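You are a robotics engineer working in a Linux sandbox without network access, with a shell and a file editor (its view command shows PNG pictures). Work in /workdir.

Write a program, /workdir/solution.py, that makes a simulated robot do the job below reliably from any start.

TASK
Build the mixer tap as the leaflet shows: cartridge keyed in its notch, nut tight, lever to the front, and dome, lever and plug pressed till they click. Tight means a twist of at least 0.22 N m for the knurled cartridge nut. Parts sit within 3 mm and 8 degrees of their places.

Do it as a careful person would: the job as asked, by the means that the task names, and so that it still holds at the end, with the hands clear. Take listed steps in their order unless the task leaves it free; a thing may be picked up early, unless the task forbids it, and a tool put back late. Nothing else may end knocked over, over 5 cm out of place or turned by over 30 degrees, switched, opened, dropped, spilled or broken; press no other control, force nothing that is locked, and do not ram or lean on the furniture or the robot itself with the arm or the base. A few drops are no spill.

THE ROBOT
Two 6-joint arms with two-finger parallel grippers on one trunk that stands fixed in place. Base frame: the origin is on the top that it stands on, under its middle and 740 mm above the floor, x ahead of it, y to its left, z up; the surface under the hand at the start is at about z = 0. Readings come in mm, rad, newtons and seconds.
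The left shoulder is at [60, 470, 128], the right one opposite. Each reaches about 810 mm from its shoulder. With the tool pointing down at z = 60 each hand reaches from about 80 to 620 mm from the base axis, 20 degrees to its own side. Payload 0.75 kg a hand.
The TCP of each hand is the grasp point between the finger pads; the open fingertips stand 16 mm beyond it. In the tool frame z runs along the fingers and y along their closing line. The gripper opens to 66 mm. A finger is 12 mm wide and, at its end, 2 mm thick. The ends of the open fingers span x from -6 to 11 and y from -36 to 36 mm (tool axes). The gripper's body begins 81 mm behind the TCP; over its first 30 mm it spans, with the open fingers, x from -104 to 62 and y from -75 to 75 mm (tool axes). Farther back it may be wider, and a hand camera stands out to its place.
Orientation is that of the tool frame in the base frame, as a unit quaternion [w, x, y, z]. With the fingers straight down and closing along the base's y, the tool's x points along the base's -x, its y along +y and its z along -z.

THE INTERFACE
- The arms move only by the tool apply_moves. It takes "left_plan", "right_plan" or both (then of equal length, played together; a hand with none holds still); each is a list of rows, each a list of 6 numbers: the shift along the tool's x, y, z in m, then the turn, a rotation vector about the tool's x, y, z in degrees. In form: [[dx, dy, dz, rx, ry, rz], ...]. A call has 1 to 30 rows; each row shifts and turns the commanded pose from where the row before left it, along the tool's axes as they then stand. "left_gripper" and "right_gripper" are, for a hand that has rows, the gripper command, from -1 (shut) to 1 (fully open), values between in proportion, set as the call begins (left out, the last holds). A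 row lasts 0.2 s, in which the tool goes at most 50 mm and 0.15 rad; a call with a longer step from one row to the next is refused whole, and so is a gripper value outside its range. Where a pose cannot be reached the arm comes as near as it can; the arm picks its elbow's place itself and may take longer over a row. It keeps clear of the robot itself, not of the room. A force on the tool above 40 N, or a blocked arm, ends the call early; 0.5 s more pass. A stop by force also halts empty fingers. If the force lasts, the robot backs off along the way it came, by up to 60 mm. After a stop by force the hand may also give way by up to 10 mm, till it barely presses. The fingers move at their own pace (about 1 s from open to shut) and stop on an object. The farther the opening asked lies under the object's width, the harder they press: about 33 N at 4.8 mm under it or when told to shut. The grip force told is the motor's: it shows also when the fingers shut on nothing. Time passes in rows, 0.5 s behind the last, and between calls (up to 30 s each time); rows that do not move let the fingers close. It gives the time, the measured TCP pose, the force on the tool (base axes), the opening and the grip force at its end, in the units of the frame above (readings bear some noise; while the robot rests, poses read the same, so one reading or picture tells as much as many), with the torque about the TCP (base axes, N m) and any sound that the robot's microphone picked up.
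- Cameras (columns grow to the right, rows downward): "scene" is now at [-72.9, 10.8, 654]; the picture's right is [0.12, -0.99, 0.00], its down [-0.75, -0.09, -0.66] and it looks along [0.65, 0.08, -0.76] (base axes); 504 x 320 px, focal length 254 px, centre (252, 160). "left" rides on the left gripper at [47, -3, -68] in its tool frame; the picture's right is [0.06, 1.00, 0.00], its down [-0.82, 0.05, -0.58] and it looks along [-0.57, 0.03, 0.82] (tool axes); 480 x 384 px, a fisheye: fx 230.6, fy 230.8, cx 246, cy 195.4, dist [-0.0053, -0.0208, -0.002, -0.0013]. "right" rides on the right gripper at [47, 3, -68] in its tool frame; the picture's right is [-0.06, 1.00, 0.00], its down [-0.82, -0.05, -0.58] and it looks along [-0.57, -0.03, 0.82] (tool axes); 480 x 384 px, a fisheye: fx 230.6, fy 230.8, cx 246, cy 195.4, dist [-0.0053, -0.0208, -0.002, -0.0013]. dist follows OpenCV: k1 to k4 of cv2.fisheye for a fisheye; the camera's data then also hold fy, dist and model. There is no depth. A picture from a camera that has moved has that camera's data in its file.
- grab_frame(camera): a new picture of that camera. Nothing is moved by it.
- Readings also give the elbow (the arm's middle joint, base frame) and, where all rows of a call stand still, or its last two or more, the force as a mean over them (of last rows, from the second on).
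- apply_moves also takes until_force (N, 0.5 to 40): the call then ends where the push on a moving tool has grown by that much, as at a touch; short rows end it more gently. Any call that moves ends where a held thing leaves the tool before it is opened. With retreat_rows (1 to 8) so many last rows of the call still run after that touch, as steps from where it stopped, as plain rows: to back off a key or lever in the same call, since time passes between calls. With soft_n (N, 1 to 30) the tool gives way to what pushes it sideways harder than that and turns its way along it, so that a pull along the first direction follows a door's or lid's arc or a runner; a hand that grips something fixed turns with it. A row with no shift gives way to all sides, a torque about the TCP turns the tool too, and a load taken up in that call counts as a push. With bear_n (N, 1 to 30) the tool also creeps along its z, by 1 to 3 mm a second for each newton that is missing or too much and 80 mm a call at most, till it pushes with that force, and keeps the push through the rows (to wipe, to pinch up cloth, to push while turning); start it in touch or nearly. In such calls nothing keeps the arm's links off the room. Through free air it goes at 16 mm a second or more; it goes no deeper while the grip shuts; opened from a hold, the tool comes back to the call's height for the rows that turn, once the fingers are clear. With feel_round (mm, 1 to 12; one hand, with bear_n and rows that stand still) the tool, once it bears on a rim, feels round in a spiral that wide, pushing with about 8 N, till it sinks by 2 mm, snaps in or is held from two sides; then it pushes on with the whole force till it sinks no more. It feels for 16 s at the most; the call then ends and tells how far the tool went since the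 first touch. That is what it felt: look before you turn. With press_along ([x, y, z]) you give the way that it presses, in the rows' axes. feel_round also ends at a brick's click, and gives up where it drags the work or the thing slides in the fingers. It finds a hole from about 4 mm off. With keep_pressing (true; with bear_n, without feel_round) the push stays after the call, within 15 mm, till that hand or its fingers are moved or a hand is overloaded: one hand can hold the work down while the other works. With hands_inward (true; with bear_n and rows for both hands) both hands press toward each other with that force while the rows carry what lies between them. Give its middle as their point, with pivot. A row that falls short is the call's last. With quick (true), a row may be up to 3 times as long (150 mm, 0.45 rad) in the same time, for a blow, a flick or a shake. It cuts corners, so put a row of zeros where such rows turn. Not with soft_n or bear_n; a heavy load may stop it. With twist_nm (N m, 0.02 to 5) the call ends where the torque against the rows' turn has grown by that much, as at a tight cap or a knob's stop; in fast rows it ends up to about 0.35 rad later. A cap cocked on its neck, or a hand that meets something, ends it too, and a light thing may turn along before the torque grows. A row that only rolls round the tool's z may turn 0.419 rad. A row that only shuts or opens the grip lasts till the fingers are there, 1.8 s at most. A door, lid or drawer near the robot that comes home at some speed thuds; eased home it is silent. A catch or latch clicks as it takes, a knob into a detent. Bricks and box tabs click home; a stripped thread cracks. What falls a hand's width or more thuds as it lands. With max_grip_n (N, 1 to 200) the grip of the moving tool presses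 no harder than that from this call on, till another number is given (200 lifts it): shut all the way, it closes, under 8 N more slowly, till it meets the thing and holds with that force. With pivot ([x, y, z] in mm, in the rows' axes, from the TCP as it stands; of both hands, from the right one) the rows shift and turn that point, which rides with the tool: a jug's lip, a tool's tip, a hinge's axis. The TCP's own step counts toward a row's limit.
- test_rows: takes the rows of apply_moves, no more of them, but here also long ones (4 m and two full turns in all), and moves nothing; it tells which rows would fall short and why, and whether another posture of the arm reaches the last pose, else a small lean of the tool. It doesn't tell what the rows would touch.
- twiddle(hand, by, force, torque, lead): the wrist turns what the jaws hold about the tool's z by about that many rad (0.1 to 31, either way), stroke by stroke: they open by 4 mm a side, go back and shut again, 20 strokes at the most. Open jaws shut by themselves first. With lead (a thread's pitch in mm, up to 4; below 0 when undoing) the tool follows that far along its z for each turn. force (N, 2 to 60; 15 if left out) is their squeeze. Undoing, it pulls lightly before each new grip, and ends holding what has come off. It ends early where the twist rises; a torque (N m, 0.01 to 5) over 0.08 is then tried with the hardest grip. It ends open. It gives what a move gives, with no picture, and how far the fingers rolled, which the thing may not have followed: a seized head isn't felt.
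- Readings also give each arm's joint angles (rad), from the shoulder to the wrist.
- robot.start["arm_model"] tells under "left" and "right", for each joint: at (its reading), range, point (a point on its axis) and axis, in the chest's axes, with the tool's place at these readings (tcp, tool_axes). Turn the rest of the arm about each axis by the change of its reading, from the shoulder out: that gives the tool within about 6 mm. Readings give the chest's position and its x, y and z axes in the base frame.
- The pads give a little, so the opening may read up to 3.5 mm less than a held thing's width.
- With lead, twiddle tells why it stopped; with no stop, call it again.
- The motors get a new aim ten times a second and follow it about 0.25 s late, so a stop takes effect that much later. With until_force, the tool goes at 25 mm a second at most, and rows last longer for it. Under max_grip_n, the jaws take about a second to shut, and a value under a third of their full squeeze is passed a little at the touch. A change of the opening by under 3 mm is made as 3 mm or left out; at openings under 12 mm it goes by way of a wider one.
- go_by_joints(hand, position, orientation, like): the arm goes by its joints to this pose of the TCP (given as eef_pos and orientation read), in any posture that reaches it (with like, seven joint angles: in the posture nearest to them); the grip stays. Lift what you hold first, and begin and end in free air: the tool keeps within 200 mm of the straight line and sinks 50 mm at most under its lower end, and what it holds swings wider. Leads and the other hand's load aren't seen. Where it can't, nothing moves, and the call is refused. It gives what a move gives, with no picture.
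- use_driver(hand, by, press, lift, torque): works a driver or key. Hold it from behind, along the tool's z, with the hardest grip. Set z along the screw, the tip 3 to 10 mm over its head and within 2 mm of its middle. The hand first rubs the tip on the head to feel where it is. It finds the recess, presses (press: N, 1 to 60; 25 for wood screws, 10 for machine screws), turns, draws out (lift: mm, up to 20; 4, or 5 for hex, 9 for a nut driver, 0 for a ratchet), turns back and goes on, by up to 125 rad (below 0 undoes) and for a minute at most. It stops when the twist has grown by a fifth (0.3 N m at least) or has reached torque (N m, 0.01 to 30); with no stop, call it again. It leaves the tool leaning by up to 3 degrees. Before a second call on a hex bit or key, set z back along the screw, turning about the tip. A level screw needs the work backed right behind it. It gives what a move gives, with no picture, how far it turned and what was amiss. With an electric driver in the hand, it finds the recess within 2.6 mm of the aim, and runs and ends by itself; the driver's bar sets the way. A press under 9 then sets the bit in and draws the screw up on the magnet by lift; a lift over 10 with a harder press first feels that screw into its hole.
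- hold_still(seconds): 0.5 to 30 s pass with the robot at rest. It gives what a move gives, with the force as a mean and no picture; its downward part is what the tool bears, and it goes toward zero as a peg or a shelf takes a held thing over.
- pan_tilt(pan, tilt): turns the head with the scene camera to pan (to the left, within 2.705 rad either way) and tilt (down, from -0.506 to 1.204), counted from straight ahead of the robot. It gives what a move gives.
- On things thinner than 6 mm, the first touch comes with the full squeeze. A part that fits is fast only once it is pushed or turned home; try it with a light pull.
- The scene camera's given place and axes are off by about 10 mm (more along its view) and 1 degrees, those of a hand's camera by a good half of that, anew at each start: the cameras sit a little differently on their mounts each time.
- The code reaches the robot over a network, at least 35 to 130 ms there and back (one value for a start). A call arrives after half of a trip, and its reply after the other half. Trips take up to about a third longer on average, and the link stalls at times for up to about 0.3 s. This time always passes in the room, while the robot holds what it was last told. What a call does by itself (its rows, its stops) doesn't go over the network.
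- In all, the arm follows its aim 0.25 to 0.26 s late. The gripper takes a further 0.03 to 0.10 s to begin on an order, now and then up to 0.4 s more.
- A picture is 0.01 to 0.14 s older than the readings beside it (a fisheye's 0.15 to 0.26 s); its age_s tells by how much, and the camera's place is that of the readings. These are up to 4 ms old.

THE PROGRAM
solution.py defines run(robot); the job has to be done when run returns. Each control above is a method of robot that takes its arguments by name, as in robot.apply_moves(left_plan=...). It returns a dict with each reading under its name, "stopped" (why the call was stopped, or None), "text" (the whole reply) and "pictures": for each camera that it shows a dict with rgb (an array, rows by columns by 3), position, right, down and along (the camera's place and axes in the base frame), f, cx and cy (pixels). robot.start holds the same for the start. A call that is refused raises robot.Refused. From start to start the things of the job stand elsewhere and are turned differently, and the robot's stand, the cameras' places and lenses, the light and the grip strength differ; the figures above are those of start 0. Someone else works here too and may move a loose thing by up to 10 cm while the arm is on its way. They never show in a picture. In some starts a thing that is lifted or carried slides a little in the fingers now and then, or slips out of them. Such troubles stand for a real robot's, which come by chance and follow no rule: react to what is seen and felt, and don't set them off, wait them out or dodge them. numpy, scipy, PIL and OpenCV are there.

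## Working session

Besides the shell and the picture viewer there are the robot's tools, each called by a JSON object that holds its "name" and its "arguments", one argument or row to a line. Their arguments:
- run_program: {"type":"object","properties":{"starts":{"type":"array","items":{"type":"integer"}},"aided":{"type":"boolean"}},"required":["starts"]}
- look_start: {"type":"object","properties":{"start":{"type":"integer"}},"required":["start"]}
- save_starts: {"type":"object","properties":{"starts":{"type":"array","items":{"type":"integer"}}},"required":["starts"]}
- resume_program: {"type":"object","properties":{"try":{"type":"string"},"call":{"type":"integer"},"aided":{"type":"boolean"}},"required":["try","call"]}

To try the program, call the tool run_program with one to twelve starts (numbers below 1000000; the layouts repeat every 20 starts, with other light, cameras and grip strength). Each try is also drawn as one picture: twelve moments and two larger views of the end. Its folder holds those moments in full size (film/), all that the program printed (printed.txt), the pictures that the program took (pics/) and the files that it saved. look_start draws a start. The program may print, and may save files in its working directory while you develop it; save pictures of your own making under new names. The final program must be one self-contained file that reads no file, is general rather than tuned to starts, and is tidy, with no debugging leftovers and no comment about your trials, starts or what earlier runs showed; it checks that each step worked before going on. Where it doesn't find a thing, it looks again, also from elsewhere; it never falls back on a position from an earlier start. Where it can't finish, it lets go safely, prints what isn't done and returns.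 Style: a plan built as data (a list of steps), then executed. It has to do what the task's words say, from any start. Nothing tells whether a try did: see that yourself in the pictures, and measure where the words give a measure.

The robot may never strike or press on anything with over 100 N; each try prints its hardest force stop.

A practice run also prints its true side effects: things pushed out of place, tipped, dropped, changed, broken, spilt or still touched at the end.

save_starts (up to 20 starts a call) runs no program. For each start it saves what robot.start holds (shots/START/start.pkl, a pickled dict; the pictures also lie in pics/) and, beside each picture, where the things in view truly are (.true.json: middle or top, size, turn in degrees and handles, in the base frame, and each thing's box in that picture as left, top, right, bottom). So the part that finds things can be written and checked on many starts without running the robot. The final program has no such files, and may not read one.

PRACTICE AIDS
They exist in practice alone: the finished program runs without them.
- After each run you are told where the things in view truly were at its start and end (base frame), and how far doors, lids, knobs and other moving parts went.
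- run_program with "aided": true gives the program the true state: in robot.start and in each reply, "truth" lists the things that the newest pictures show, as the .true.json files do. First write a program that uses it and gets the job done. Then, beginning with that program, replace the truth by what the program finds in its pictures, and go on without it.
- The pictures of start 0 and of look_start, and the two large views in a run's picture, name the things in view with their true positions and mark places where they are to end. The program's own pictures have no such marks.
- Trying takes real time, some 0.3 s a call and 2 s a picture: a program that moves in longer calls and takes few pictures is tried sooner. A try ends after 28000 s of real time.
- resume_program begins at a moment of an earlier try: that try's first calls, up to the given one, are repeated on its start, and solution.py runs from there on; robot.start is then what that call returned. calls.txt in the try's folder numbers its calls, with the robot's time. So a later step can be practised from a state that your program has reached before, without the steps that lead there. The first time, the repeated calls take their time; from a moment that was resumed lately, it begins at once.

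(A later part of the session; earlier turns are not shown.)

```bash
cd /workdir; cat src/g_build.py
```

```text
# ------------------------------------------------------------------ the job

# grip: the radius at which the pads hold a part, and between which heights; side: how far
# round from the part's front the hand looks; lean: the best lean of the hand; yaws: how the
# part may be turned on the tap; way: the height of its underside where it first fits
# closely, and those through which it is lowered; seat: where it ends; top: the opening and
# the height at which the fingertips press on it; finish: what makes it fast.
Step = namedtuple("Step", "name grip sides lean yaws way seat top finish")
PLAN = [
    Step("black ring", (28.4, -1, 12), None, 15, None, (124, 119, 112, 98, 70, 48), 24, (48, 12), "slide"),
    Step("white ring", (28.4, -3.5, 6), None, 15, None, (124, 119, 112, 98, 70, 50), 36, (48, 6), "slide"),
    Step("spout", (28.6, 30, 50), (-125, -55, 55, 125), 15, (150, 165, 180, 195), (124, 119, 112, 98, 80, 60, 45), 42, (48, 50), "slide"),
    Step("white ring", (28.4, -3.5, 6), None, 15, None, (124, 119, 112, 105, 99), 92, (48, 6), "slide"),
    Step("cartridge", (17, 23, 40), (180,), 15, (180,), (124, 119, 112, 106, 104), 92, (14, 55), "seat"),
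    Step("nut", (24.5, 4, 19), None, 10, None, (132, 127, 123, 121), 116, None, "screw"),
    Step("dome", (29, 18, 36), None, 10, None, (135, 130, 122, 112, 104), 98.6, (32, 45.3), "click"),
    Step("lever", (20.7, 3, 24), (0, 180), 10, (180,), (162, 158, 155, 151), 148, (24, 24), "click"),
    Step("plug", (8.9, 7, 12.5), None, 10, None, (174.5, 172.5, 170, 168.5), 166, (0, 14.6), "click"),
]
# Which way a fitted part is to point, and where the fingers go astride it (radius, height, width).
Aim = namedtuple("Aim", "name yaw radius height width")
AIMS = [Aim("spout", 270, 122, 62, 21), Aim("lever", 180, 72, 38, 15)]
# Where to try again around the axis when a part catches on a rim.
SHIFTS = np.vstack([np.zeros((2, 3)), 1.1 * heading(np.arange(0, 360, 90)), 1.9 * heading(np.arange(45, 360, 90))])[:, :2]
NUT_TWIST = 0.42
ATTEMPTS = 8


def awkwardness(step, hold):
    """The cost of holding a part from this side."""
    if step.sides is None:
        return 0
    side = np.degrees(np.arctan2(-hold[0, 1], hold[1, 1]))
    return (2 if step.name == "spout" else 0.15) * np.abs(wrap(side - np.array(step.sides))).min()


def stand_off(step, part, hold):
    """How far the hand must draw back from a hold till its fingertips are clear of the part."""
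    take = part.pose @ hold
    wall = carry(part.pose, drum(step.grip[0], 0, step.grip[2]))
    return ((wall - carry(take, [PADS[0], 0, 16])) @ (drawn_back(take, 1) - take)[:3, 3]).max()


def seated(step, part):
    return part.pose[2, 3] - step.seat < (4 if step.finish == "slide" else 3) and tilt_of(part.pose) < 6


class Job(Workbench):
    """Builds the tap, one step of the plan after the other."""

    def next_part(self, step):
        if not self.loose(step.name):
            raise Trouble(f"the {step.name} is nowhere to be seen")
        return min(self.loose(step.name), key=lambda part: np.hypot(*part.pose[:2, 3]))

    def on_tap(self, step, part):
        askew = step.name == "cartridge" and abs(wrap(yaw_of(part.pose) - step.yaws[0])) > 15
        return np.linalg.norm(part.pose[:2, 3] - self.axis()) < 4 and tilt_of(part.pose) < 12 \
            and step.seat - 4 < part.pose[2, 3] < step.way[1] + 1 and not askew

    def find_again(self, steps, last):
        """After a mishap, find the parts for these steps. The first one, last seen at last,
        may be on the tap or lie anywhere, turned any way."""
        step, names, shape = steps[0], [step.name for step in steps], SHAPES[steps[0].name]
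        for arm in self.arms:
            arm.doubt()
        views = self.survey(names)
        if len(self.loose(step.name)) == names.count(step.name):
            part = self.next_part(step)
            self.parts.remove(part)
            if self.study(step.name, part.middle()):
                return
        part = Part(step.name, upright(0, 0, step.seat))
        near = [view for view in views if view.registered and np.hypot(*view.camera[:2, 3]) < 220]
        on_tap = [part.middle() for yaw in step.yaws or (0,) if self.inspect(near, step, part, yaw)][:1]
        if np.hypot(*last[:2]) < 70:
            on_tap.append(np.r_[self.axis(), self.top() + shape.height / 2 - 5])
        if not any(self.study(step.name, place) for place in on_tap):
            views += self.tour(WIDE_SURVEY)
            any(self.study(step.name, place) for place in self.leads(views, step.name, last))

    # -- taking a part

    def room_to_take(self, step, part, hold):
        """How far the hand stays from other things, from the part's own bars, and from the ground."""
        hand, take, solids = hand_points(opening_for(part.shape, hold)), part.pose @ hold, self.solids(part)
        closing = np.vstack([hand, hand_points(breadth(part.shape, hold))])
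        gap = part.shape.bar_gap(carry(hold, closing))
        return (clearance(np.vstack([carry(drawn_back(take, by), hand) for by in (0, 15, 35, 55)]), solids),
                max(gap, 1) if part.shape.round and tilt_of(part.pose) > 48 else gap, headroom(carry(take, closing)))

    def cost_to_take(self, step, part, arm, hold):
        take = part.pose @ hold
        if not arm.reaches(take, drawn_back(take, max(stand_off(step, part, hold) + 20, 60))):
            return np.inf
        room, gap, above = self.room_to_take(step, part, hold)
        failures = sum(np.linalg.norm(difference(take, failed)) < 28 for failed in self.failed_holds)
        return 2 * max(10 - room, 0) + 3 * max(3 - gap, 0) + 15 * failures if min(room, gap, above) > 0.2 else np.inf

    def plan_grip(self, step, part):
        """Choose the arm, its hold on a standing part, and the part's yaw on the tap; or None."""
        options, (_, low, high) = [], step.grip
        for arm, (yaw, lean) in product(self.arms, grid(np.arange(-175, 180, 10), np.arange(0, 36, 5))):
            hold = upright_hold(low, high, yaw, lean)
            take, outward = part.pose @ hold, self.outward(arm, self.axis())
            cost = 0.6 * abs(lean - step.lean) + awkwardness(step, hold) + 0.5 * max(155 - tilt_of(take), 0) \
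                + 0.06 * abs(wrap(yaw_of(take) + 180 - self.outward(arm, take[:2, 3]))) + 0.4 * self.strain(arm, raised(take, 50))
            for end in step.yaws or [outward - yaw]:
                over = upright(*self.axis(), self.top() + 25, end) @ hold
                options.append((cost + 0.08 * abs(wrap(end + yaw - outward)) + 0.4 * self.strain(arm, over), arm, yaw, lean, end))
        least, best = np.inf, None
        for cost, arm, yaw, lean, end in sorted(options, key=BY_SCORE):
            if cost > least or tilt_of(part.pose) > 48:
                break
            hold = upright_hold(low, high, yaw, lean)
            short = np.clip(1.5 - self.room_to_take(step, part, hold)[2], 0, high - low - 4)
            hold = upright_hold(low + short, high, yaw, lean)
            put = upright(*self.axis(), self.top(), end) @ hold
            if arm.reaches(put, raised(put, 25)):
                cost += self.cost_to_take(step, part, arm, hold) + short
                if cost < least:
                    least, best = cost, (arm, hold, end)
        if best:  #dev
            self.note("plan", step.name, best[0].side, "cost", round(least), "room", np.array(self.room_to_take(step, part, best[1])), "side", round(wrap(yaw_of(best[1]) + 180)), "end", round(best[2]), "hand yaw", round(wrap(yaw_of(part.pose @ best[1]) + 180)), "lean", round(180 - tilt_of(best[1])))  #dev
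        return best

    def approach(self, step, part, arm, hold):
        """Bring the open hand over a part and look at it. Gives the sight."""
        stops = [drawn_back(part.pose @ hold, stand_off(step, part, hold) + extra) for extra in (40, 30, 20)]
        arm.set_grip(opening_for(part.shape, hold))
        self.travel(arm, next((stop for stop in stops if arm.solve(stop) is not None), stops[-1]))
        return self.spot(arm, part, 12)

    def take(self, step, part, arm, hold, level=True):
        """Pick up the part under the hand; with level, bring it upright as it rises."""
        depth = stand_off(step, part, hold)
        self.failed_holds.append(part.pose @ hold)
        arm.go(drawn_back(part.pose @ hold, depth + 12))
        self.spot(arm, part, 6)
        arm.go(drawn_back(part.pose @ hold, depth + 5), within=1.5)
        if not arm.go(part.pose @ hold, within=1.3):
            raise Trouble(f"the fingers met something beside the {step.name}")
        self.spot(arm, part, 4)
        if np.linalg.norm(difference(part.pose @ hold, arm.tool())[:3]) > 2:
            arm.go(part.pose @ hold, within=1.3)
        self.note("   at", difference(part.pose @ hold, arm.tool()))  #dev
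        arm.set_grip(0)
        self.note("   shut", arm.width, arm.reply[arm.side + "_grip_force"], difference(part.pose @ hold, arm.tool()))  #dev
        arm.load, part.in_hand = part, inverse(arm.tool()) @ part.pose
        self.check_hold(arm)
        if abs(arm.width - breadth(part.shape, hold)) > 4.5:
            raise Trouble(f"the {step.name} was not gripped across its middle")
        for lift in (10, 15, 15, 15) if step.name == "spout" else (12, 20):
            target = upright(*(part.pose[:3, 3] + UP * lift), yaw_of(part.pose)) @ inverse(part.in_hand)
            if not arm.go(target if level and arm.reaches(target) else raised(arm.tool(), lift), free=False):
                raise Trouble(f"the {step.name} could not be lifted")
            self.check_hold(arm)
        self.failed_holds.pop()

    def let_go(self, arm, rise):
        """Open the hand a little and draw it back."""
        part, arm.load, arm.lost, width = arm.load, None, False, arm.width
        if part is not None:
            width = max(width, breadth(part.shape, inverse(part.in_hand)) - 2)
            part.pose, part.in_hand = arm.tool() @ part.in_hand, None
        arm.set_grip(min(width + 14, OPEN))
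        while rise > 5 and arm.solve(drawn_back(arm.tool(), rise)) is None:
            rise -= 5
        arm.go(drawn_back(arm.tool(), rise))

    # -- setting a part down

    def plan_place(self, arm, part, hold, turn):
        """The tool's pose that sets a part, so held and turned, on a free spot; or None."""
        hand = carry(hold, hand_points(min(breadth(part.shape, hold) + 12, OPEN)))
        own, solids, options = np.vstack(part.shape.hulls), self.solids(part), []
        for yaw in range(0, 360, 30):
            start = upright(0, 0, 0, yaw) @ pose(turn=turn) @ pose(-part.shape.middle)
            start = raised(start, BOARD_TOP - carry(start, own)[:, 2].min())
            for x, y in grid(np.arange(-30, 151, 30), span(240, 30)):
                short = max(0.5 - headroom(carry(start, hand) + [x, y, 0]), 0)
                if short > 3:
                    continue
                where = pose((x, y, short)) @ start
                room = min(clearance(carry(where, own[::3]), solids), clearance(carry(where, hand), solids) + 12, 30)
                # The next hold comes from the part's top, which is best turned to the robot.
                cost = 0.03 * np.hypot(*(where - part.pose)[:2, 3]) + 8 * where[0, 2] + 5 * short - room \
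                    + 0.05 * abs(wrap(yaw_of(where @ hold) + 180 - self.outward(arm, where[:3, 3])))
                options += [(cost, where @ hold)] * int(room > 14)
        targets = (target for _, target in sorted(options, key=BY_SCORE))
        return next((target for target in targets if arm.reaches(target, drawn_back(target, 50))), None)

    def put_down(self, arm):
        """Set what the hand holds on a free spot of the board, as upright as can be."""
        part = arm.load
        for _ in range(3):
            hold = inverse(part.in_hand)
            targets = (self.plan_place(arm, part, hold, turn) for _, turn in rests(part.shape, hold))
            target = next((target for target in targets if target is not None), None)
            if target is None:
                raise Trouble(f"there is no place to set the {part.name} down")
            self.note("   put down", part.name, (target @ part.in_hand)[:3, 3], "tilt", round(tilt_of(target @ part.in_hand)), "lean", round(180 - tilt_of(target)))  #dev
            self.travel(arm, raised(target, 20))
            self.check_hold(arm)
            if np.linalg.norm(rotation_vector((hold @ part.in_hand)[:3, :3])) < 5:
                break
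        carried = np.vstack([hand_points(arm.width) + [0, 0, 0.5], *part.hulls(part.in_hand)])
        arm.go(raised(target, 3 - headroom(carry(target, carried))))
        arm.go(raised(arm.tool(), -3), free=False)
        self.let_go(arm, 50)

    def turn_up(self, step, part):
        """Take a part that lies badly and set it down better. Gives it as it is then found."""
        options, least, best = [], np.inf, None
        for hold in all_holds(part.shape):
            take = part.pose @ hold
            if tilt_of(take) > 122:
                short = np.clip(1 - headroom(carry(take, hand_points(breadth(part.shape, hold)))), 0, 3)
                cost = 0.8 * (180 - tilt_of(take)) + 40 * abs(take[2, 1]) + 0.3 * awkwardness(step, hold) \
                    + 0.5 * abs(carry(hold, PADS)[2] - part.shape.height / 2) + 2 * short
                hold = inverse(part.pose) @ drawn_back(take, short)
                options += [(cost + extra, arm, hold, turn) for extra, turn in rests(part.shape, hold) for arm in self.arms]
        for cost, arm, hold, turn in sorted(options, key=BY_SCORE):
            if cost > least:
                break
            cost += 0.4 * self.strain(arm, part.pose @ hold) + self.cost_to_take(step, part, arm, hold)
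            if cost < least - 3 and self.plan_place(arm, part, hold, turn) is not None:
                least, best = cost, (arm, hold)
        if best is None:
            raise Trouble(f"there is no way to take the {step.name}")
        self.note("turn up", step.name, best[0].side, "cost", round(least), "tilt", round(tilt_of(part.pose)), "lean", round(180 - tilt_of(part.pose @ best[1])), "room", np.array(self.room_to_take(step, part, best[1])))  #dev
        self.approach(step, part, *best)
        self.take(step, part, *best, level=False)
        self.put_down(best[0])
        self.parts.remove(part)
        if not self.study(step.name, part.middle()):
            raise Trouble(f"the {step.name} has rolled away")
        return self.parts[-1]

    def fetch(self, step, part):
        """Get a part into a hand, upright. Gives the part, the arm, and the part's yaw on the tap."""
        sights = []
        for _ in range(6):
            plan = self.plan_grip(step, part)
            if plan is None:
                part, sights = self.turn_up(step, part), []
                continue
            (arm, hold, end), yaw = plan, yaw_of(part.pose)
            sights += self.approach(step, part, arm, hold)
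            seen = find_key(sights, part.shape, part.pose) if step.name == "cartridge" else part.pose
< truncated lines 253-261 >
... held and take both hands home."""
        for arm in self.arms:
            part = arm.load
            if part is not None and not arm.lost and arm.width > breadth(part.shape, inverse(part.in_hand)) / 2:
                part.pose = arm.tool() @ part.in_hand
                over_tap = np.hypot(*part.pose[:2, 3]) < 5 and part.pose[2, 3] < self.top() + 2
                if not over_tap and headroom(np.vstack(part.hulls())) > 12:
                    with suppress(Trouble):
                        self.put_down(arm)
            arm.set_grip(arm.width, max_grip_n=200)
            if arm.load is not None:
                self.let_go(arm, 40)
        for arm in sorted(self.arms, key=lambda arm: abs(arm.tool()[1, 3])):
            self.route(arm, self.home(arm))
            arm.anchor()

    # -- putting it on

    def aim(self, arm, z, yaw, shift=(0, 0)):
        return upright(*(self.axis() + shift), z, yaw) @ inverse(arm.load.in_hand)

    def height(self, arm):
        return (arm.tool() @ arm.load.in_hand)[2, 3]

    def check_fit(self, step, arm):
        """Look at the held part and the tap. A part that is some way on can't be far off the axis."""
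        self.find_axis(self.check_hold(arm))
        part, off = arm.load, arm.load.pose[:2, 3] - self.axis()
        if part.pose[2, 3] < step.way[0] - 6:
            part.pose = pose((*(min(1 - np.linalg.norm(off), 0) * unit(off)), 0)) @ part.pose
            part.in_hand = inverse(arm.tool()) @ part.pose

    def lower(self, step, arm, end, shift):
        """Lower the held part along its way. Tells whether it got through. The arm's friction
        alone can halt it, so it counts as caught only with the aim well below it."""
        start, drift = self.height(arm), arm.drift.copy()
        for z in step.way[1:]:
            for _ in range(5):
                before, aim = self.height(arm), z + arm.drift[2] - drift[2]
                if before < z + 2:
                    break
                went = arm.go(self.aim(arm, z, end, shift))
                self.state(arm, f"down {z} ({aim:.1f})")  #dev
                if not went or self.height(arm) > max(before - 1, z + 2, aim + 6.5):
                    arm.drift = drift * went
                    return self.height(arm) < step.way[-2]
            if start > z == step.way[2]:
                self.check_fit(step, arm)
        return True

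    def thread(self, step, arm, end):
        """Line the held part up with the tap and lower it, anew wherever it catches."""
        ledge = step.way[0]
        for shift in SHIFTS:
            arm.go(self.aim(arm, ledge + 11, end, shift))
            arm.go(self.aim(arm, ledge + 6, end, shift))
            self.check_fit(step, arm)
            arm.go(self.aim(arm, ledge + 3, end, shift), within=1.2)
            self.state(arm, "over")  #dev
            if self.lower(step, arm, end, shift):
                return
            ledge = self.height(arm)
        raise Trouble(f"the {step.name} does not go on")

    def state(self, arm, what):  #dev
        where = arm.tool() @ arm.load.in_hand  #dev
        self.note("   ", what, where[:3, 3] - [*self.axis(), 0], "tilt", round(tilt_of(where), 1), "yaw", round(yaw_of(where), 1), "F", arm.force, "w", arm.width)  #dev

    def put_on(self, step, part, arm, end):
        self.snaps_before = self.snaps()
        self.travel(arm, self.aim(arm, self.top() + 22, end))
        self.check_fit(step, arm)
        if self.top() > step.way[0] + 10:
            arm.go(self.aim(arm, self.top() + 4, end))
        self.thread(step, arm, end)
        if step.finish == "click":
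            for force in (0, 4, 8, 12):
                z = self.height(arm)
                if self.clicked() or z < step.seat - 2 or not arm.push(self.aim(arm, z - 2, end), force, np.r_[self.axis(), z]):
                    break
                self.state(arm, f"push {force}")  #dev
            arm.go(arm.tool(), free=False)
        self.let_go(arm, max(self.top() + 20 - arm.tool()[2, 3], 28))
        self.check_place(arm, step, part)

    def check_place(self, arm, step, part):
        """Look whether a part is on the tap: from where the hand is, and in doubt from all round."""
        def shown_by(views, least):
            return self.inspect(views, step, part, yaw, least) and self.on_tap(step, part)

        yaw = yaw_of(part.pose)
        if not shown_by([self.look(arm, "check " + step.name)], 0.45) and not shown_by(self.look_round(part), 0.39):
            raise Trouble(f"the {step.name} is not on the tap")

    # -- making it fast

    def clicked(self):
        return self.snaps() > self.snaps_before

    def press(self, step, part, forces):
        """Press a part down with the fingertips, ever harder, till it is home."""
        (width, top), options = step.top, []
        low = max(part.pose[2, 3] + top, 50)
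        high = max(low, self.top()) + 22
        for arm, lean in product(self.arms, (5, 10, 15, 20, 25)):
            hold = hand_pose((0, 0, 0), self.outward(arm, self.axis()), lean) @ pose((-9, 0, -16))
            over = pose((*self.axis(), high + 3)) @ hold
            if arm.reaches(over):
                options.append((lean + self.strain(arm, over) + 0.02 * np.linalg.norm(arm.tool()[:3, 3] - over[:3, 3]), arm, hold))
        _, arm, hold = min(options, key=BY_SCORE)

        def tips_at(z):
            return pose((*self.axis(), z)) @ hold

        def tips():
            return (arm.tool() @ inverse(hold))[2, 3]

        self.travel(arm, tips_at(high))
        self.find_axis(self.look(arm, "press " + step.name))
        arm.set_grip(width)
        arm.go(tips_at(low + 9))
        arm.go(tips_at(low + 4), within=1.2)
        for force in forces:
            z, snaps = tips(), self.snaps()
            went = arm.push(tips_at(max(z - 2, 50)), force, np.r_[self.axis(), z])
            self.note("   press", force, (arm.tool() @ inverse(hold))[:3, 3] - [*self.axis(), top], arm.force, arm.width)  #dev
            down = tips() < step.seat + top + 1.3 and z - tips() < 0.4
            if not went or self.snaps() > snaps or down and (step.finish != "click" or self.clicked()):
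                break
        felt = tips() - top
        arm.go(tips_at(tips() + 8), free=False)
        self.let_go(arm, max(high - arm.tool()[2, 3], 15))
        self.check_place(arm, step, part)
        part.pose[2, 3] = min(part.pose[2, 3], max(felt, step.seat))

    def slide(self, step, part):
        if not seated(step, part):
            self.press(step, part, (0, 2, 4, 4, 6, 6, 6, 6))

    def seat(self, step, part):
        self.press(step, part, (0, 0, 4, 8, 12, 15, 18, 21, 24, 27, 30, 33, 36))

    def click(self, step, part):
        if not self.clicked() or part.pose[2, 3] > step.seat + 3:
            self.press(step, part, (0, 0, 4, 8, 12, 16, 20, 24, 28, 32, 36, 42))
        if not self.clicked():
            raise Stuck(f"the {step.name} has not clicked")

    def stroke(self, arm, z):
        """Turn the nut, whose underside is at z, by one roll of the wrist. It is run down under
        a light grip, which slips before the thread can strip. Tells whether it has come tight."""
        def roll(angle, **options):
            went = arm.play([np.r_[arm.command[:5], clockwise * angle]], rests=2, **options)
            self.note("   roll", arm.side, went, round(arm.command[5] - arm.joints[5], 3), round(arm.joints[5], 3), arm.width, arm.force, arm.reply[arm.side + "_torque"], arm.tool()[:3, 3])  #dev
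            if arm.width < 40 or np.linalg.norm(arm.tool()[:2, 3] - self.axis()) > 5:
                raise Trouble("the fingers have slipped off the nut")
            return went

        def twist():
            return arm.reply[arm.side + "_torque"][2]

        clockwise, most = -np.sign(arm.chain(arm.joints)[1][5, 5]), 0
        arm.play([np.r_[arm.command[:5], -2.8 * clockwise]], rests=2)
        arm.go(hand_pose((*self.axis(), z + 19), yaw_of(arm.tool()) + 180, 0), within=1.2)
        arm.set_grip(0, max_grip_n=20)
        arm.push(raised(arm.tool(), -1), 1.5, arm.tool()[:3, 3])
        if not all(roll(angle, twist_nm=0.2) and twist() < 0.18 for angle in (-1, 0.8, 2.7)):
            arm.set_grip(0, max_grip_n=200)
            for _ in range(16):
                roll(clockwise * arm.command[5] + 0.012)
                most = max(most, twist())
                if most > NUT_TWIST:
                    break
        arm.set_grip(62, max_grip_n=200)
        return most > 0.85 * NUT_TWIST

    def screw(self, step, part):
        """Turn the nut down stroke by stroke till it is tight."""
        def around(arm, z):
            return hand_pose((*self.axis(), z + 19), self.outward(arm, self.axis()), 0)

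        arm = min(self.arms, key=lambda arm: self.strain(arm, around(arm, 150)) - 0.05 * self.outward(arm, self.axis()))
        arm.set_grip(62)
        self.travel(arm, around(arm, self.top() - 7))
        self.find_axis(self.look(arm, "screw"))
        arm.go(around(arm, part.pose[2, 3] + 5))
        for count in range(9):
            z = max(part.pose[2, 3] - count, step.seat)
            tight = self.stroke(arm, z)
            self.note("   stroke", count, tight, self.robot.true("nut", part.pose))  #dev
            if tight:
                break
            arm.go(hand_pose((*self.axis(), z + 23), yaw_of(arm.tool()) + 180, 0))
        self.let_go(arm, 35)
        self.check_place(arm, step, part)
        if not tight:
            raise Stuck("the nut does not come tight")

    def attempt(self, step, anew):
        """One go at a step; with anew, a part that is already on the tap is put on afresh."""
        part = self.next_part(step)
        if anew or not self.on_tap(step, part):
            part, arm, end = self.fetch(step, part)
            self.put_on(step, part, arm, end)
        getattr(self, step.finish)(step, part)
        if not seated(step, part):
            if not self.inspect(self.look_round(part), step, part, yaw_of(part.pose)) or not seated(step, part):
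                raise Stuck(f"the {step.name} does not sit in its place")
        part.pose, part.fitted = upright(*self.axis(), step.seat, yaw_of(part.pose)), True
        self.guide = part if step.name in ("cartridge", "lever") else self.guide

    def fit(self, steps):
        """Carry out the first of these steps, trying again after a mishap."""
        step, stuck, self.snaps_before, self.failed_holds = steps[0], 0, self.snaps(), []
        for attempt in range(ATTEMPTS):
            try:
                if attempt:
                    last = self.next_part(step).middle() if self.loose(step.name) else np.zeros(3)
                    self.clear_hands()
                    self.find_again(steps, last)
                    save(self, f"found{attempt}_{len(steps)}")  #dev
                return self.attempt(step, anew=stuck > 0 and stuck % 2 == 0)
            except (Trouble, self.robot.Refused) as trouble:
                stuck += isinstance(trouble, Stuck)
                print(f"{step.name}: {trouble}")
                self.note("TROUBLE", step.name, trouble)  #dev
        raise Trouble(f"the {step.name} could not be fitted")

    # -- pointing the spout and the lever

    def swivel(self, aim):
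        """Swing a fitted part round with the fingers astride its tube or handle."""
        part = next(part for part in self.parts if part.name == aim.name)
        hand, solids = hand_points(aim.width + 30), self.solids(part)

        def astride(yaw, lean):
            return upright(*self.axis(), part.pose[2, 3], yaw) @ hand_pose((aim.radius, 0, aim.height), 180, lean)

        def reach(arm, lean, yaw):
            for end in np.r_[np.arange(yaw, aim.yaw, 5 if yaw < aim.yaw else -5), aim.yaw]:
                joints = arm.solve(astride(end, lean))
                if joints is None or joints[4] < 0.55 or arm.solve(raised(astride(end, lean), 55)) is None \
                        or clearance(carry(astride(end, lean), hand), solids) < 8:
                    break
                yaw = end
            return yaw

        for _ in range(5):
            yaw = yaw_of(part.pose) % 360
            _, arm, lean = min([(abs(reach(arm, lean, yaw) - aim.yaw) + 0.2 * abs(lean - 15)
                                 + 0.1 * self.strain(arm, astride(yaw, lean)), arm, lean)
                                for arm, lean in product(self.arms, (5, 10, 15, 20, 25))], key=BY_SCORE)
            end = reach(arm, lean, yaw)
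            self.note("swivel", part.name, arm.side, lean, yaw, end)  #dev
            arm.set_grip(aim.width + 30)
            self.travel(arm, raised(astride(yaw, lean), 55))
            if abs(wrap(self.check_turn(arm, part) - aim.yaw)) < 3:
                return
            yaw = yaw_of(part.pose) % 360
            arm.go(astride(yaw, lean))
            arm.set_grip(aim.width + 9)
            path = [arm.solve(astride(turn, lean), arm.joints[5]) for turn in np.linspace(yaw, end, int(abs(end - yaw) / 4) + 2)[1:]]
            arm.follow([joints for joints in path if joints is not None], free=False)
            arm.go(astride(end, lean), free=False)
            arm.set_grip(aim.width + 2)
            self.note("   swept", arm.force, arm.width, difference(arm.tool(), astride(end, lean)))  #dev
            arm.set_grip(aim.width + 30)
            part.pose = upright(*part.pose[:3, 3], end)
            arm.go(raised(arm.tool(), 50))
            if abs(wrap(self.check_turn(arm, part) - aim.yaw)) < 3:
                return
        raise Trouble(f"the {aim.name} does not point the right way")

    def check_turn(self, arm, part):
        """Look which way a fitted spout or lever points."""
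        sights, spread = self.sight(self.look(arm, "turn " + part.name), part), np.diag([0.7, 0.7, 0.7, 0.5, 0.5, 4]) ** 2
        find = max((judge(sights, part.shape, guess, spread, (7, 5, 3, 2))
                    for guess in (part.pose, find_bar(sights, part.shape, part.pose, 48))), key=lambda find: find.hits)
        self.note("   turn", part.name, round(yaw_of(find.pose), 1), round(find.hits), round(find.share, 2), round(find.merit, 2), self.robot.true(part.name, find.pose))  #dev
        part.pose = upright(*part.pose[:3, 3], yaw_of(find.pose))
        return yaw_of(part.pose)


def run(robot):
    robot = Spy(robot)  #dev
    job, steps = Job(robot), list(PLAN)
    try:
        job.survey([step.name for step in steps], job.calibrate())
        while steps:
            save(job, f"step{len(PLAN) - len(steps)}")  #dev
            job.fit(steps)
            steps.pop(0)
        save(job, "swivel")  #dev
        for aim in AIMS:
            job.swivel(aim)
    except (Trouble, robot.Refused) as trouble:
        print(f"Stopped: {trouble}. Not done:", ", ".join([step.name for step in steps] + ["pointing the spout"]))
    try:
        job.clear_hands()
    except (Trouble, robot.Refused) as trouble:
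        print(f"The hands could not be taken clear: {trouble}")
```

```bash
cd /workdir; sed -n 245,265p src/g_build.py; cat src/f_job.py
```

```text
        for _ in range(6):
            plan = self.plan_grip(step, part)
            if plan is None:
                part, sights = self.turn_up(step, part), []
                continue
            (arm, hold, end), yaw = plan, yaw_of(part.pose)
            sights += self.approach(step, part, arm, hold)
            seen = find_key(sights, part.shape, part.pose) if step.name == "cartridge" else part.pose
            self.note("   key", round(wrap(yaw_of(seen) - yaw)), self.robot.true(part.name, seen))  #dev
            if abs(wrap(yaw_of(seen) - yaw)) < 14:
                self.take(step, part, arm, hold)
                return part, arm, end
            part.pose = seen
        raise Trouble(f"the {step.name} does not come to stand")

    def clear_hands(self):
        """After a mishap: put down what is still held and take both hands home."""
        for arm in self.arms:
            part = arm.load
            if part is not None and not arm.lost and arm.width > breadth(part.shape, inverse(part.in_hand)) / 2:
                part.pose = arm.tool() @ part.in_hand


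# ------------------------------------------------------------------ room to move

WOOD = grid(np.arange(-60.0, 180, 20), span(280, 20), [BOARD_TOP])
WOOD = WOOD[(WOOD[:, 0] > 60) | (np.abs(WOOD[:, 1]) > 75)]
# Solids are upright boxes with round corners: (x, y, half depth, half width, radius, bottom, top).
# The fixed ones: plate, its guides, ring stands, pegs, and the laundry beyond the board's ends.
FIXTURES = np.array([
    [0, 0, 55, 65, 0, 0, PLATE_TOP], *([x, y, 19, 19.5, 0, 0, 21] for x in (-44.5, 44.5) for y in (-54.5, 54.5)),
    *([x, y, 0, 0, radius, 0, top] for x, y in ((-30, 135), (-30, 230), (55, 190)) for radius, top in ((24, 20), (18, 26))),
    [145, 104, 0, 0, 21, 0, 57], [145, -65, 0, 0, 6, 0, 34], [145, -65, 0, 0, 15, 0, 18],
    [100, 470, 100, 60, 60, 0, 130], [118, -460, 185, 140, 0, 0, 38]])
LEAFLET_FOOT = 212
STRIPE = grid([-57, -46], [-53, 53], [PLATE_TOP - 2, PLATE_TOP + 1])
# Ways in which a thing may shift between the pads, in the tool frame.
PADS = np.array([3.4, 0, 9])
SLIPS = np.array([pose(PADS + [x, 0, z], (0, pitch, 0)) @ pose(-PADS)
                  for x, z, pitch in grid(span(8, 2), span(12, 2), span(24, 6))])
TILES = grid(np.arange(-64.0, 200, 64), span(320, 64), [BOARD_TOP, 20])
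SURVEY = [((-10, 190, 220), 0, 0), ((110, 190, 200), 0, 5), ((80, 230, 200), -70, 0), ((70, 90, 200), -50, 10),
          ((-20, 70, 210), -30, 5)]
WIDE_SURVEY = [((-80, 260, 210), -10, -10), ((30, 330, 230), 20, 0), ((150, 280, 210), -40, 0), ((110, 30, 230), 0, -5),
               ((-70, 60, 230), -60, -10), ((-190, 90, 210), -20, -5), ((-170, 240, 210), -40, -10)]


def hand_points(width):
    """Points on the outside of a hand, in its tool frame."""
    rings = [(16, -5, 10, 3), (4, -11, 14, 11), (-8, -15, 17, 16), (-20, -18, 19, 20), (-34, -25, 25, 25),
             (-48, -31, 31, 30), (-60, -25, 22, 28)]
    fingers = np.vstack([grid(np.linspace(back, front, 4), [0, thick], [z]) for z, back, front, thick in rings])
    return np.vstack(finger_points(fingers, width) + [
        grid([-24, -2, 20], span(78, 13), [-70, -98]), grid([38, 50, 63], [-11, 0, 11], [-66, -90]),
        grid([-120, -102, -84, -65, -42], [-26, 0, 26], [-88, -135]), grid([-42, 0, 42], [-42, 0, 42], [-150, -200])])


def clearance(points, solids):
    """How far points stay from solids and from the leaflet."""
    aside = np.linalg.norm(np.maximum(np.abs(points[:, None, :2] - solids[:, :2]) - solids[:, 2:4], 0), axis=-1)
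    x, _, z = points.T[..., None]
    gaps = np.maximum(aside - solids[:, 4], np.maximum(solids[:, 5] - z, z - solids[:, 6]))
    return min(gaps.min(), (LEAFLET_FOOT + 0.42 * z - x).min())


def hold_at(height, depth, yaw, lean):
    """The tool's pose in the frame of a part that it holds at a height on its axis, with
    the fingertips depth beyond the axis."""
    return hand_pose((0, 0, height), yaw, lean) @ pose((-PADS[0], 0, depth - 16))


def upright_hold(low, high, yaw, lean):
    """A hold between two heights. The fingers toe in, so they bear near their tips."""
    slant = np.radians(lean)
    tips = low + 7 * abs(np.sin(slant))
    bearing = min(max(tips, 0) + 7, (max(tips, 0) + high) / 2)
    return hold_at(bearing, (bearing - tips) / np.cos(slant), yaw, lean)


def all_holds(shape):
    """Holds across a part's wall from any direction, and by the rims of its two ends."""
    _, low, high = max(shape.walls)
    for height, yaw, lean in grid(np.linspace(low, high, 7)[1::2], np.arange(-175, 180, 10), np.arange(-175, 180, 10)):
        yield hold_at(height, min(7, shape.radius / 2), yaw, lean)
    for yaw, roll, lean in grid(np.arange(0, 360, 15), [-90, 90], span(30, 15)) if shape.height < OPEN - 10 else ():
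        rim = upright(*shape.middle, yaw) @ pose((shape.radius - 3, 0, 0), (0, -90, 0))
        yield rim @ upright(0, 0, 0, roll) @ pose(turn=(0, lean, 0)) @ pose((-PADS[0], 0, -10))


def breadth(shape, hold):
    """How wide a part is between the pads."""
    return shape.height if abs(hold[2, 1]) > 0.7 else 2 * max(shape.walls)[0]


def opening_for(shape, hold):
    return min(breadth(shape, hold) + 22, OPEN)


def rests(shape, hold):
    """Ways to set a held part down: standing, on its side, upside down. Gives for each its
    cost and the part's orientation. It may be left a little tilted, to spare the hand's lean."""
    along, ways = hold[:3, 2], []
    side = unit(along * [shape.round, 1, 0])
    for rank, (down, slack) in enumerate(((shape.down, shape.safe_tilt), (side, 8), (UP, shape.safe_tilt))):
        lean = angle_between(down, along)
        for tilt in np.linspace(0, slack, 4):
            if lean - tilt < 62 and (tilt == 0 or lean - tilt > 25) and abs(down @ hold[:3, 1]) < 0.85:
                tilted = turned_towards(down, along, tilt) @ down
                ways.append((150 * rank + lean - tilt + 35 * (tilt / slack) ** 2,
                             turned_towards(tilted, -UP, angle_between(tilted, -UP))))
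    return sorted(ways, key=BY_SCORE)


class Workbench:
    """Both arms and what they know of the things on the board."""

    def __init__(self, robot):
        self.robot = robot
        self.arms = [Arm(robot, side) for side in ("left", "right")]
        self.parts = [Part("body", upright(0, 0, PLATE_TOP), fitted=True)]
        self.guide, self.snaps_before, self.failed_holds = self.parts[0], 0, []

    def note(self, *words):  #dev
        self.robot.log(*words)  #dev

    def axis(self):
        """Where the tap's axis stands, by the part on which the next one is centred."""
        return carry(self.guide.pose, [0, 0, self.guide.shape.height])[:2]

    def top(self):
        """The height of the tap's axis so far."""
        return max(part.pose[2, 3] + part.shape.height for part in self.parts if part.fitted)

    def snaps(self):
        return sum(arm.snaps for arm in self.arms)

    def solids(self, but=None):
        return np.vstack([FIXTURES] + [part.solids() for part in self.parts if part is not but])

    # -- getting about

    def home(self, arm, out=330):
        return hand_pose((-40, out if arm.side == "left" else -out, 260), 0, 0)

    def travel(self, arm, target):
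        """Send the other arm home, then go over everything to target."""
        for other in self.arms:
            if other is not arm and np.linalg.norm(other.tool()[:3, 3] - self.home(other)[:3, 3]) > 30:
                self.route(other, self.home(other))
                other.anchor()
        self.route(arm, target)

    def route(self, arm, target):
        start, points, solids = arm.tool(), hand_points(arm.width), self.solids(arm.load)
        if arm.load is not None:
            points = np.vstack([points] + [hull[::2] for hull in arm.load.hulls(arm.load.in_hand)])

        def lifted(T, height):
            while height > T[2, 3] and arm.solve(raised(T, height - T[2, 3])) is None:
                height -= 10
            return raised(T, max(height - T[2, 3], 0))

        def gap(a, b):
            swept = np.vstack([carry(arm.tool(joints), points) for joints in np.linspace(a, b, 14)])
            return min(clearance(swept, solids), headroom(swept))

        if arm.solve(target) is None:
            raise Trouble("a pose is out of reach")
        ways, lowest = [], max(start[2, 3], target[2, 3], 70)
        for detour, height in product(([], [arm.solve(self.home(arm, 200))]), np.arange(lowest, max(lowest + 1, 300), 20)):
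            first, last = lifted(start, height), lifted(target, height)
            rise = arm.line_to(first) if first[2, 3] > start[2, 3] + 3 else []
            corners = [(rise or [arm.joints])[-1], *detour, arm.solve(last)]
            ways.append((min(map(gap, corners, corners[1:])), rise + corners[1:], last))
            if ways[-1][0] > 14:
                break
        room, path, last = max(ways, key=BY_SCORE)
        self.note("route", arm.side, target[:3, 3], "room", round(room), "top", round(last[2, 3]))  #dev
        if not arm.follow(path) or last[2, 3] > target[2, 3] + 1 and not arm.go(target):
            raise Trouble(f"the {arm.side} arm was stopped on its way")
        if arm.astray:
            arm.anchor()

    def strain(self, arm, tool):
        """How far a pose stretches the arm beyond comfort."""
        wrist = carry(inverse(arm.from_base) @ tool, [0, 0, -200])
        return max(np.linalg.norm(wrist - arm.pivots[1]) - 545, 0)

    def outward(self, arm, place):
        """The bearing of a place from the arm's shoulder."""
        x, y = place[:2] - carry(arm.from_base, arm.pivots[1])[:2]
        return np.degrees(np.arctan2(y, x))

    # -- looking

    def look(self, arm, tag=""):
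        """A picture whose camera pose is checked against the board."""
        view = arm.snap()
        before = view.camera  #dev
        if arm.load is not None:
            arm.load.pose = arm.tool() @ arm.load.in_hand
        view.registered = arm.register(view, board_outline(view.camera[:3, 3]),
                                       [hull for part in self.parts for hull in part.hulls()])
        view.balance(WOOD, view.without([hull for part in self.parts for hull in part.hulls()]))
        if arm.load is not None:
            arm.load.pose = arm.tool() @ arm.load.in_hand
        k = self.robot.keep(tag, view=view, side=arm.side, tool=arm.tool(), width=arm.width, parts=[(p.name, p.pose) for p in self.parts])  #dev
        self.note("look", k, tag, view.registered and (round(view.fit_info.hits), round(float(view.fit_info.share), 2)), difference(view.camera, before))  #dev
        return view

    def sight(self, view, part):
        near = [other for other in self.parts if other is not part and np.linalg.norm(other.pose[:3, 3] - part.pose[:3, 3]) < 250]
        return [Sight(view, view.clear, near)]

    def calibrate(self):
        """Find the board, and where each hand and its camera truly are. Gives the views."""
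        board = find_board(View(self.robot.start["pictures"]["scene"]))
        for pan, tilt in ((0.0, 0.9), (0.25, 0.8), (-0.25, 0.8)):
            if board is None:
                self.robot.pan_tilt(pan=pan, tilt=tilt)
                board = find_board(View(self.robot.grab_frame(camera="scene")["pictures"]["scene"]))
        if board is None:
            raise Trouble("the board with the tap body is not in sight")
        views = []
        for arm in self.arms:
            arm.from_base = inverse(board)
            arm.find_mount([(self.robot.start["pictures"][arm.side], OPEN)])
            views.append(self.look(arm, "start"))
            arm.anchor()
        for arm in self.arms:
            arm.follow([arm.solve(self.home(arm))])
        return views

    def look_from(self, arm, target):
        """A list with the view from target or from above it; empty where neither can be had."""
        for extra in range(0, 120, 20):
            above = raised(target, extra)
            if arm.reaches(above) and clearance(carry(above, hand_points(OPEN)), self.solids()) > 20:
                if arm.width < OPEN - 3:
                    arm.set_grip(OPEN)
                self.travel(arm, above)
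                return [self.look(arm, "survey")]
        return []

    def tour(self, stops):
        """Views of the board from these stops of the left hand and their mirror images."""
        return [view for (arm, way), (place, yaw, lean) in product(zip(self.arms, (1, -1)), stops)
                for view in self.look_from(arm, hand_pose(np.multiply(place, [1, way, 1]), yaw * way, lean))]

    def unexplained(self, views):
        """Sights of all that is not a known part."""
        hulls = [STRIPE] + [hull for part in self.parts for hull in part.hulls()]
        return [Sight(view, view.without(hulls), []) for view in views if view.registered]

    def loose(self, name):
        return [part for part in self.parts if part.name == name and not part.fitted]

    def fits_in(self, name, where):
        """Whether a part can lie there: before the leaflet, and clear of the known parts."""
        shape = SHAPES[name]
        waist = carry(where, drum(shape.radius - 1.5, 0.4 * shape.height, 0.55 * shape.height))
        middle = carry(where, shape.middle)
        return middle[0] < LEAFLET_FOOT + 25 and not any(
            part.shape.holds(carry(inverse(part.pose), waist)).mean() > 0.3
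            or not part.fitted and np.linalg.norm(part.middle() - middle) < min(part.shape.height, shape.height) / 2 + 1
            for part in self.parts)

    def survey(self, names, views=()):
        """Find those of the named parts that stand on the board. Gives the views."""
        views = [*views, *self.tour(SURVEY)]
        self.parts = [part for part in self.parts if part.fitted]
        sights = self.unexplained(views)
        finds = [(find, name) for name in set(names) for find in search_upright(sights, SHAPES[name], TILES)]
        for find, name in sorted(finds, key=lambda entry: -entry[0].merit):
            room = min(np.linalg.norm((part.pose - find.pose)[:2, 3]) - part.shape.radius for part in self.parts)
            if find.merit > 0.42 and len(self.loose(name)) < names.count(name) and room > SHAPES[name].radius - 6:
                self.parts.append(Part(name, find.pose))
                self.note("found", name, find.pose[:3, 3], "yaw", round(yaw_of(find.pose)), "tilt", round(tilt_of(find.pose), 1), round(find.merit, 2))  #dev
        return views

    def leads(self, views, name, last):
        """Places where these views suggest a part that was last seen at last."""
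        shape, sights, finds, given = SHAPES[name], self.unexplained(views), [], []
        places = grid(np.arange(-310, LEAFLET_FOOT + 35, 6 * shape.pace), span(400, 6 * shape.pace), [0])
        places[:, 2] = ground_at(places) + shape.radius / 2 + shape.height / 4 + 6
        merits = detail_at(sights, shape, places) * np.exp(-np.linalg.norm((places - last)[:, :2], axis=1) / 300)
        for rank, k in enumerate(np.argsort(-merits)[:120]):
            finds += [find for find in search_tumbled(sights, shape, places[k], 2)[:1] if self.fits_in(name, find.pose)]
            finds.sort(key=BY_SCORE)
            self.note("   lead", places[k], round(merits[k], 3), *[(round(float(f.merit), 2), carry(f.pose, shape.middle), round(tilt_of(f.pose))) for f in finds[-1:]])  #dev
            if finds and finds[-1].merit > max(0.5 - 0.008 * rank, 0.28) and len(given) < 10:
                lead = carry(finds.pop().pose, shape.middle)
                if all(np.linalg.norm(lead - other) > 12 for other in given):
                    given.append(lead)
                    yield lead

    def look_round(self, part):
        """Close views of a part's place from three sides."""
        views, middle = [], part.middle()
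        arm = min(self.arms, key=lambda arm: np.linalg.norm(middle - carry(arm.from_base, arm.pivots[1])))
        for yaw in self.outward(arm, middle) + np.array([-65, 0, 65, 35, -35, -100, 100]):
            if len(views) < 3:
                views += self.look_from(arm, hand_pose(middle, yaw, 12) @ pose((26, 0, -73 - part.shape.radius)))
        return views

    def study(self, name, middle):
        """Look at a place closely. Tells whether the named part is there."""
        part = Part(name, pose(middle - SHAPES[name].middle))
        views = self.look_round(part)
        sights = [sight for view in views for sight in self.sight(view, part)]
        count = 150 if part.shape.radius < 10 else 8  # only a close fit tells a small part's poses apart
        finds = search_tumbled(sights, part.shape, middle, count)
        if finds and np.linalg.norm(carry(finds[0].pose, part.shape.middle) - middle) > 3 * part.shape.pace - 4:
            finds += search_tumbled(sights, part.shape, carry(finds[0].pose, part.shape.middle), count)
        for find in sorted(finds, key=BY_SCORE, reverse=True)[:1]:
            self.note("   study", name, len(views), carry(find.pose, part.shape.middle), "tilt", round(tilt_of(find.pose)), np.array([(f.merit, tilt_of(f.pose)) for f in finds[:5]]).ravel(), self.robot.true(name, find.pose))  #dev
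            if find.merit > 0.42 and self.fits_in(name, find.pose):
                part.pose = find.pose if part.shape.bars else min(find.pose @ np.array(part.shape.flips), key=tilt_of)
                self.parts.append(part)
                return True
        return False

    def spot(self, arm, part, reach):
        """Look at a loose part and correct its pose. Gives the sight."""
        sights = self.sight(self.look(arm, "spot " + part.name), part)
        tilt = 3 if not part.shape.round or tilt_of(part.pose) > 4 else 0.5
        find = track(sights, part.shape, part.pose, shifted(part.pose, grid(span(reach, 2), span(reach, 2), [0])),
                     np.diag([3, 3, 1, tilt, tilt, 4]) ** 2)
        self.note("   spot", find.pose[:3, 3], difference(find.pose, part.pose), round(find.hits), round(find.share, 2), round(find.merit, 2), self.robot.true(part.name, find.pose))  #dev
        if find.merit < (0.38 if reach > 6 else 0.3):
            raise Trouble(f"the {part.name} is no longer where it was")
        part.pose = find.pose
        return sights

    def check_hold(self, arm):
        """Look how the part sits in the hand. Gives the view."""
        part, view = arm.load, self.look(arm, "hold " + arm.load.name)
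        axes = np.kron(np.eye(2), arm.tool()[:3, :3])
        find = track(self.sight(view, part), part.shape, part.pose, arm.tool() @ SLIPS @ part.in_hand,
                     axes @ np.diag([2.0, 1, 2, 1.5, 4, 2]) ** 2 @ axes.T)
        self.note("   hold", arm.width, axes.T @ difference(find.pose, part.pose), round(find.hits), round(find.share, 2), round(find.merit, 2), "tilt", round(tilt_of(find.pose), 1), self.robot.true(part.name, find.pose))  #dev
        if arm.width < breadth(part.shape, inverse(part.in_hand)) / 2 or find.merit < 0.3:
            raise Trouble(f"the {part.name} is not in the hand as it should be")
        if find.hits > 0.6 * part.shape.radius:
            part.pose, part.in_hand = find.pose, inverse(arm.tool()) @ find.pose
        return view

    def find_axis(self, view):
        where, fit = refit(self.sight(view, self.guide), self.guide.shape, self.guide.pose,
                           np.diag([0.8, 0.8, 0.8, 0.05, 0.05, 0.5]) ** 2, (5, 3, 2, 2))
        self.note("   axis", self.guide.name, where[:3, 3], round(fit.hits), round(fit.share, 2))  #dev
        if fit.hits > 12 and fit.share > 0.35:
            self.guide.pose = where

    def inspect(self, views, step, part, yaw, least=0.43):
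        """Look how far down the tap a part has gone. Tells whether it is seen there."""
        if not views:
            return False
        finds = []
        for z in np.arange(step.seat, step.way[0] + 16, 12):
            part.pose = upright(*self.axis(), z, yaw)
            sights = [sight for view in views for sight in self.sight(view, part)]
            finds.append(track(sights, part.shape, part.pose, shifted(part.pose, grid([0], [0], span(6, 1.5))),
                               np.diag([0.6, 0.6, 1.5, 1.5, 1.5, 4]) ** 2))
        find = max(finds, key=BY_SCORE)
        self.note("   inspect", part.name, find.pose[:3, 3], "tilt", round(tilt_of(find.pose), 1), "yaw", round(yaw_of(find.pose), 1), round(find.hits), round(find.share, 2), np.array([f.merit for f in finds]), self.robot.true(part.name, find.pose))  #dev
        part.pose = find.pose
        return find.merit > least and find.pose[2, 3] > step.seat - (2 if len(views) > 1 else 4)
```

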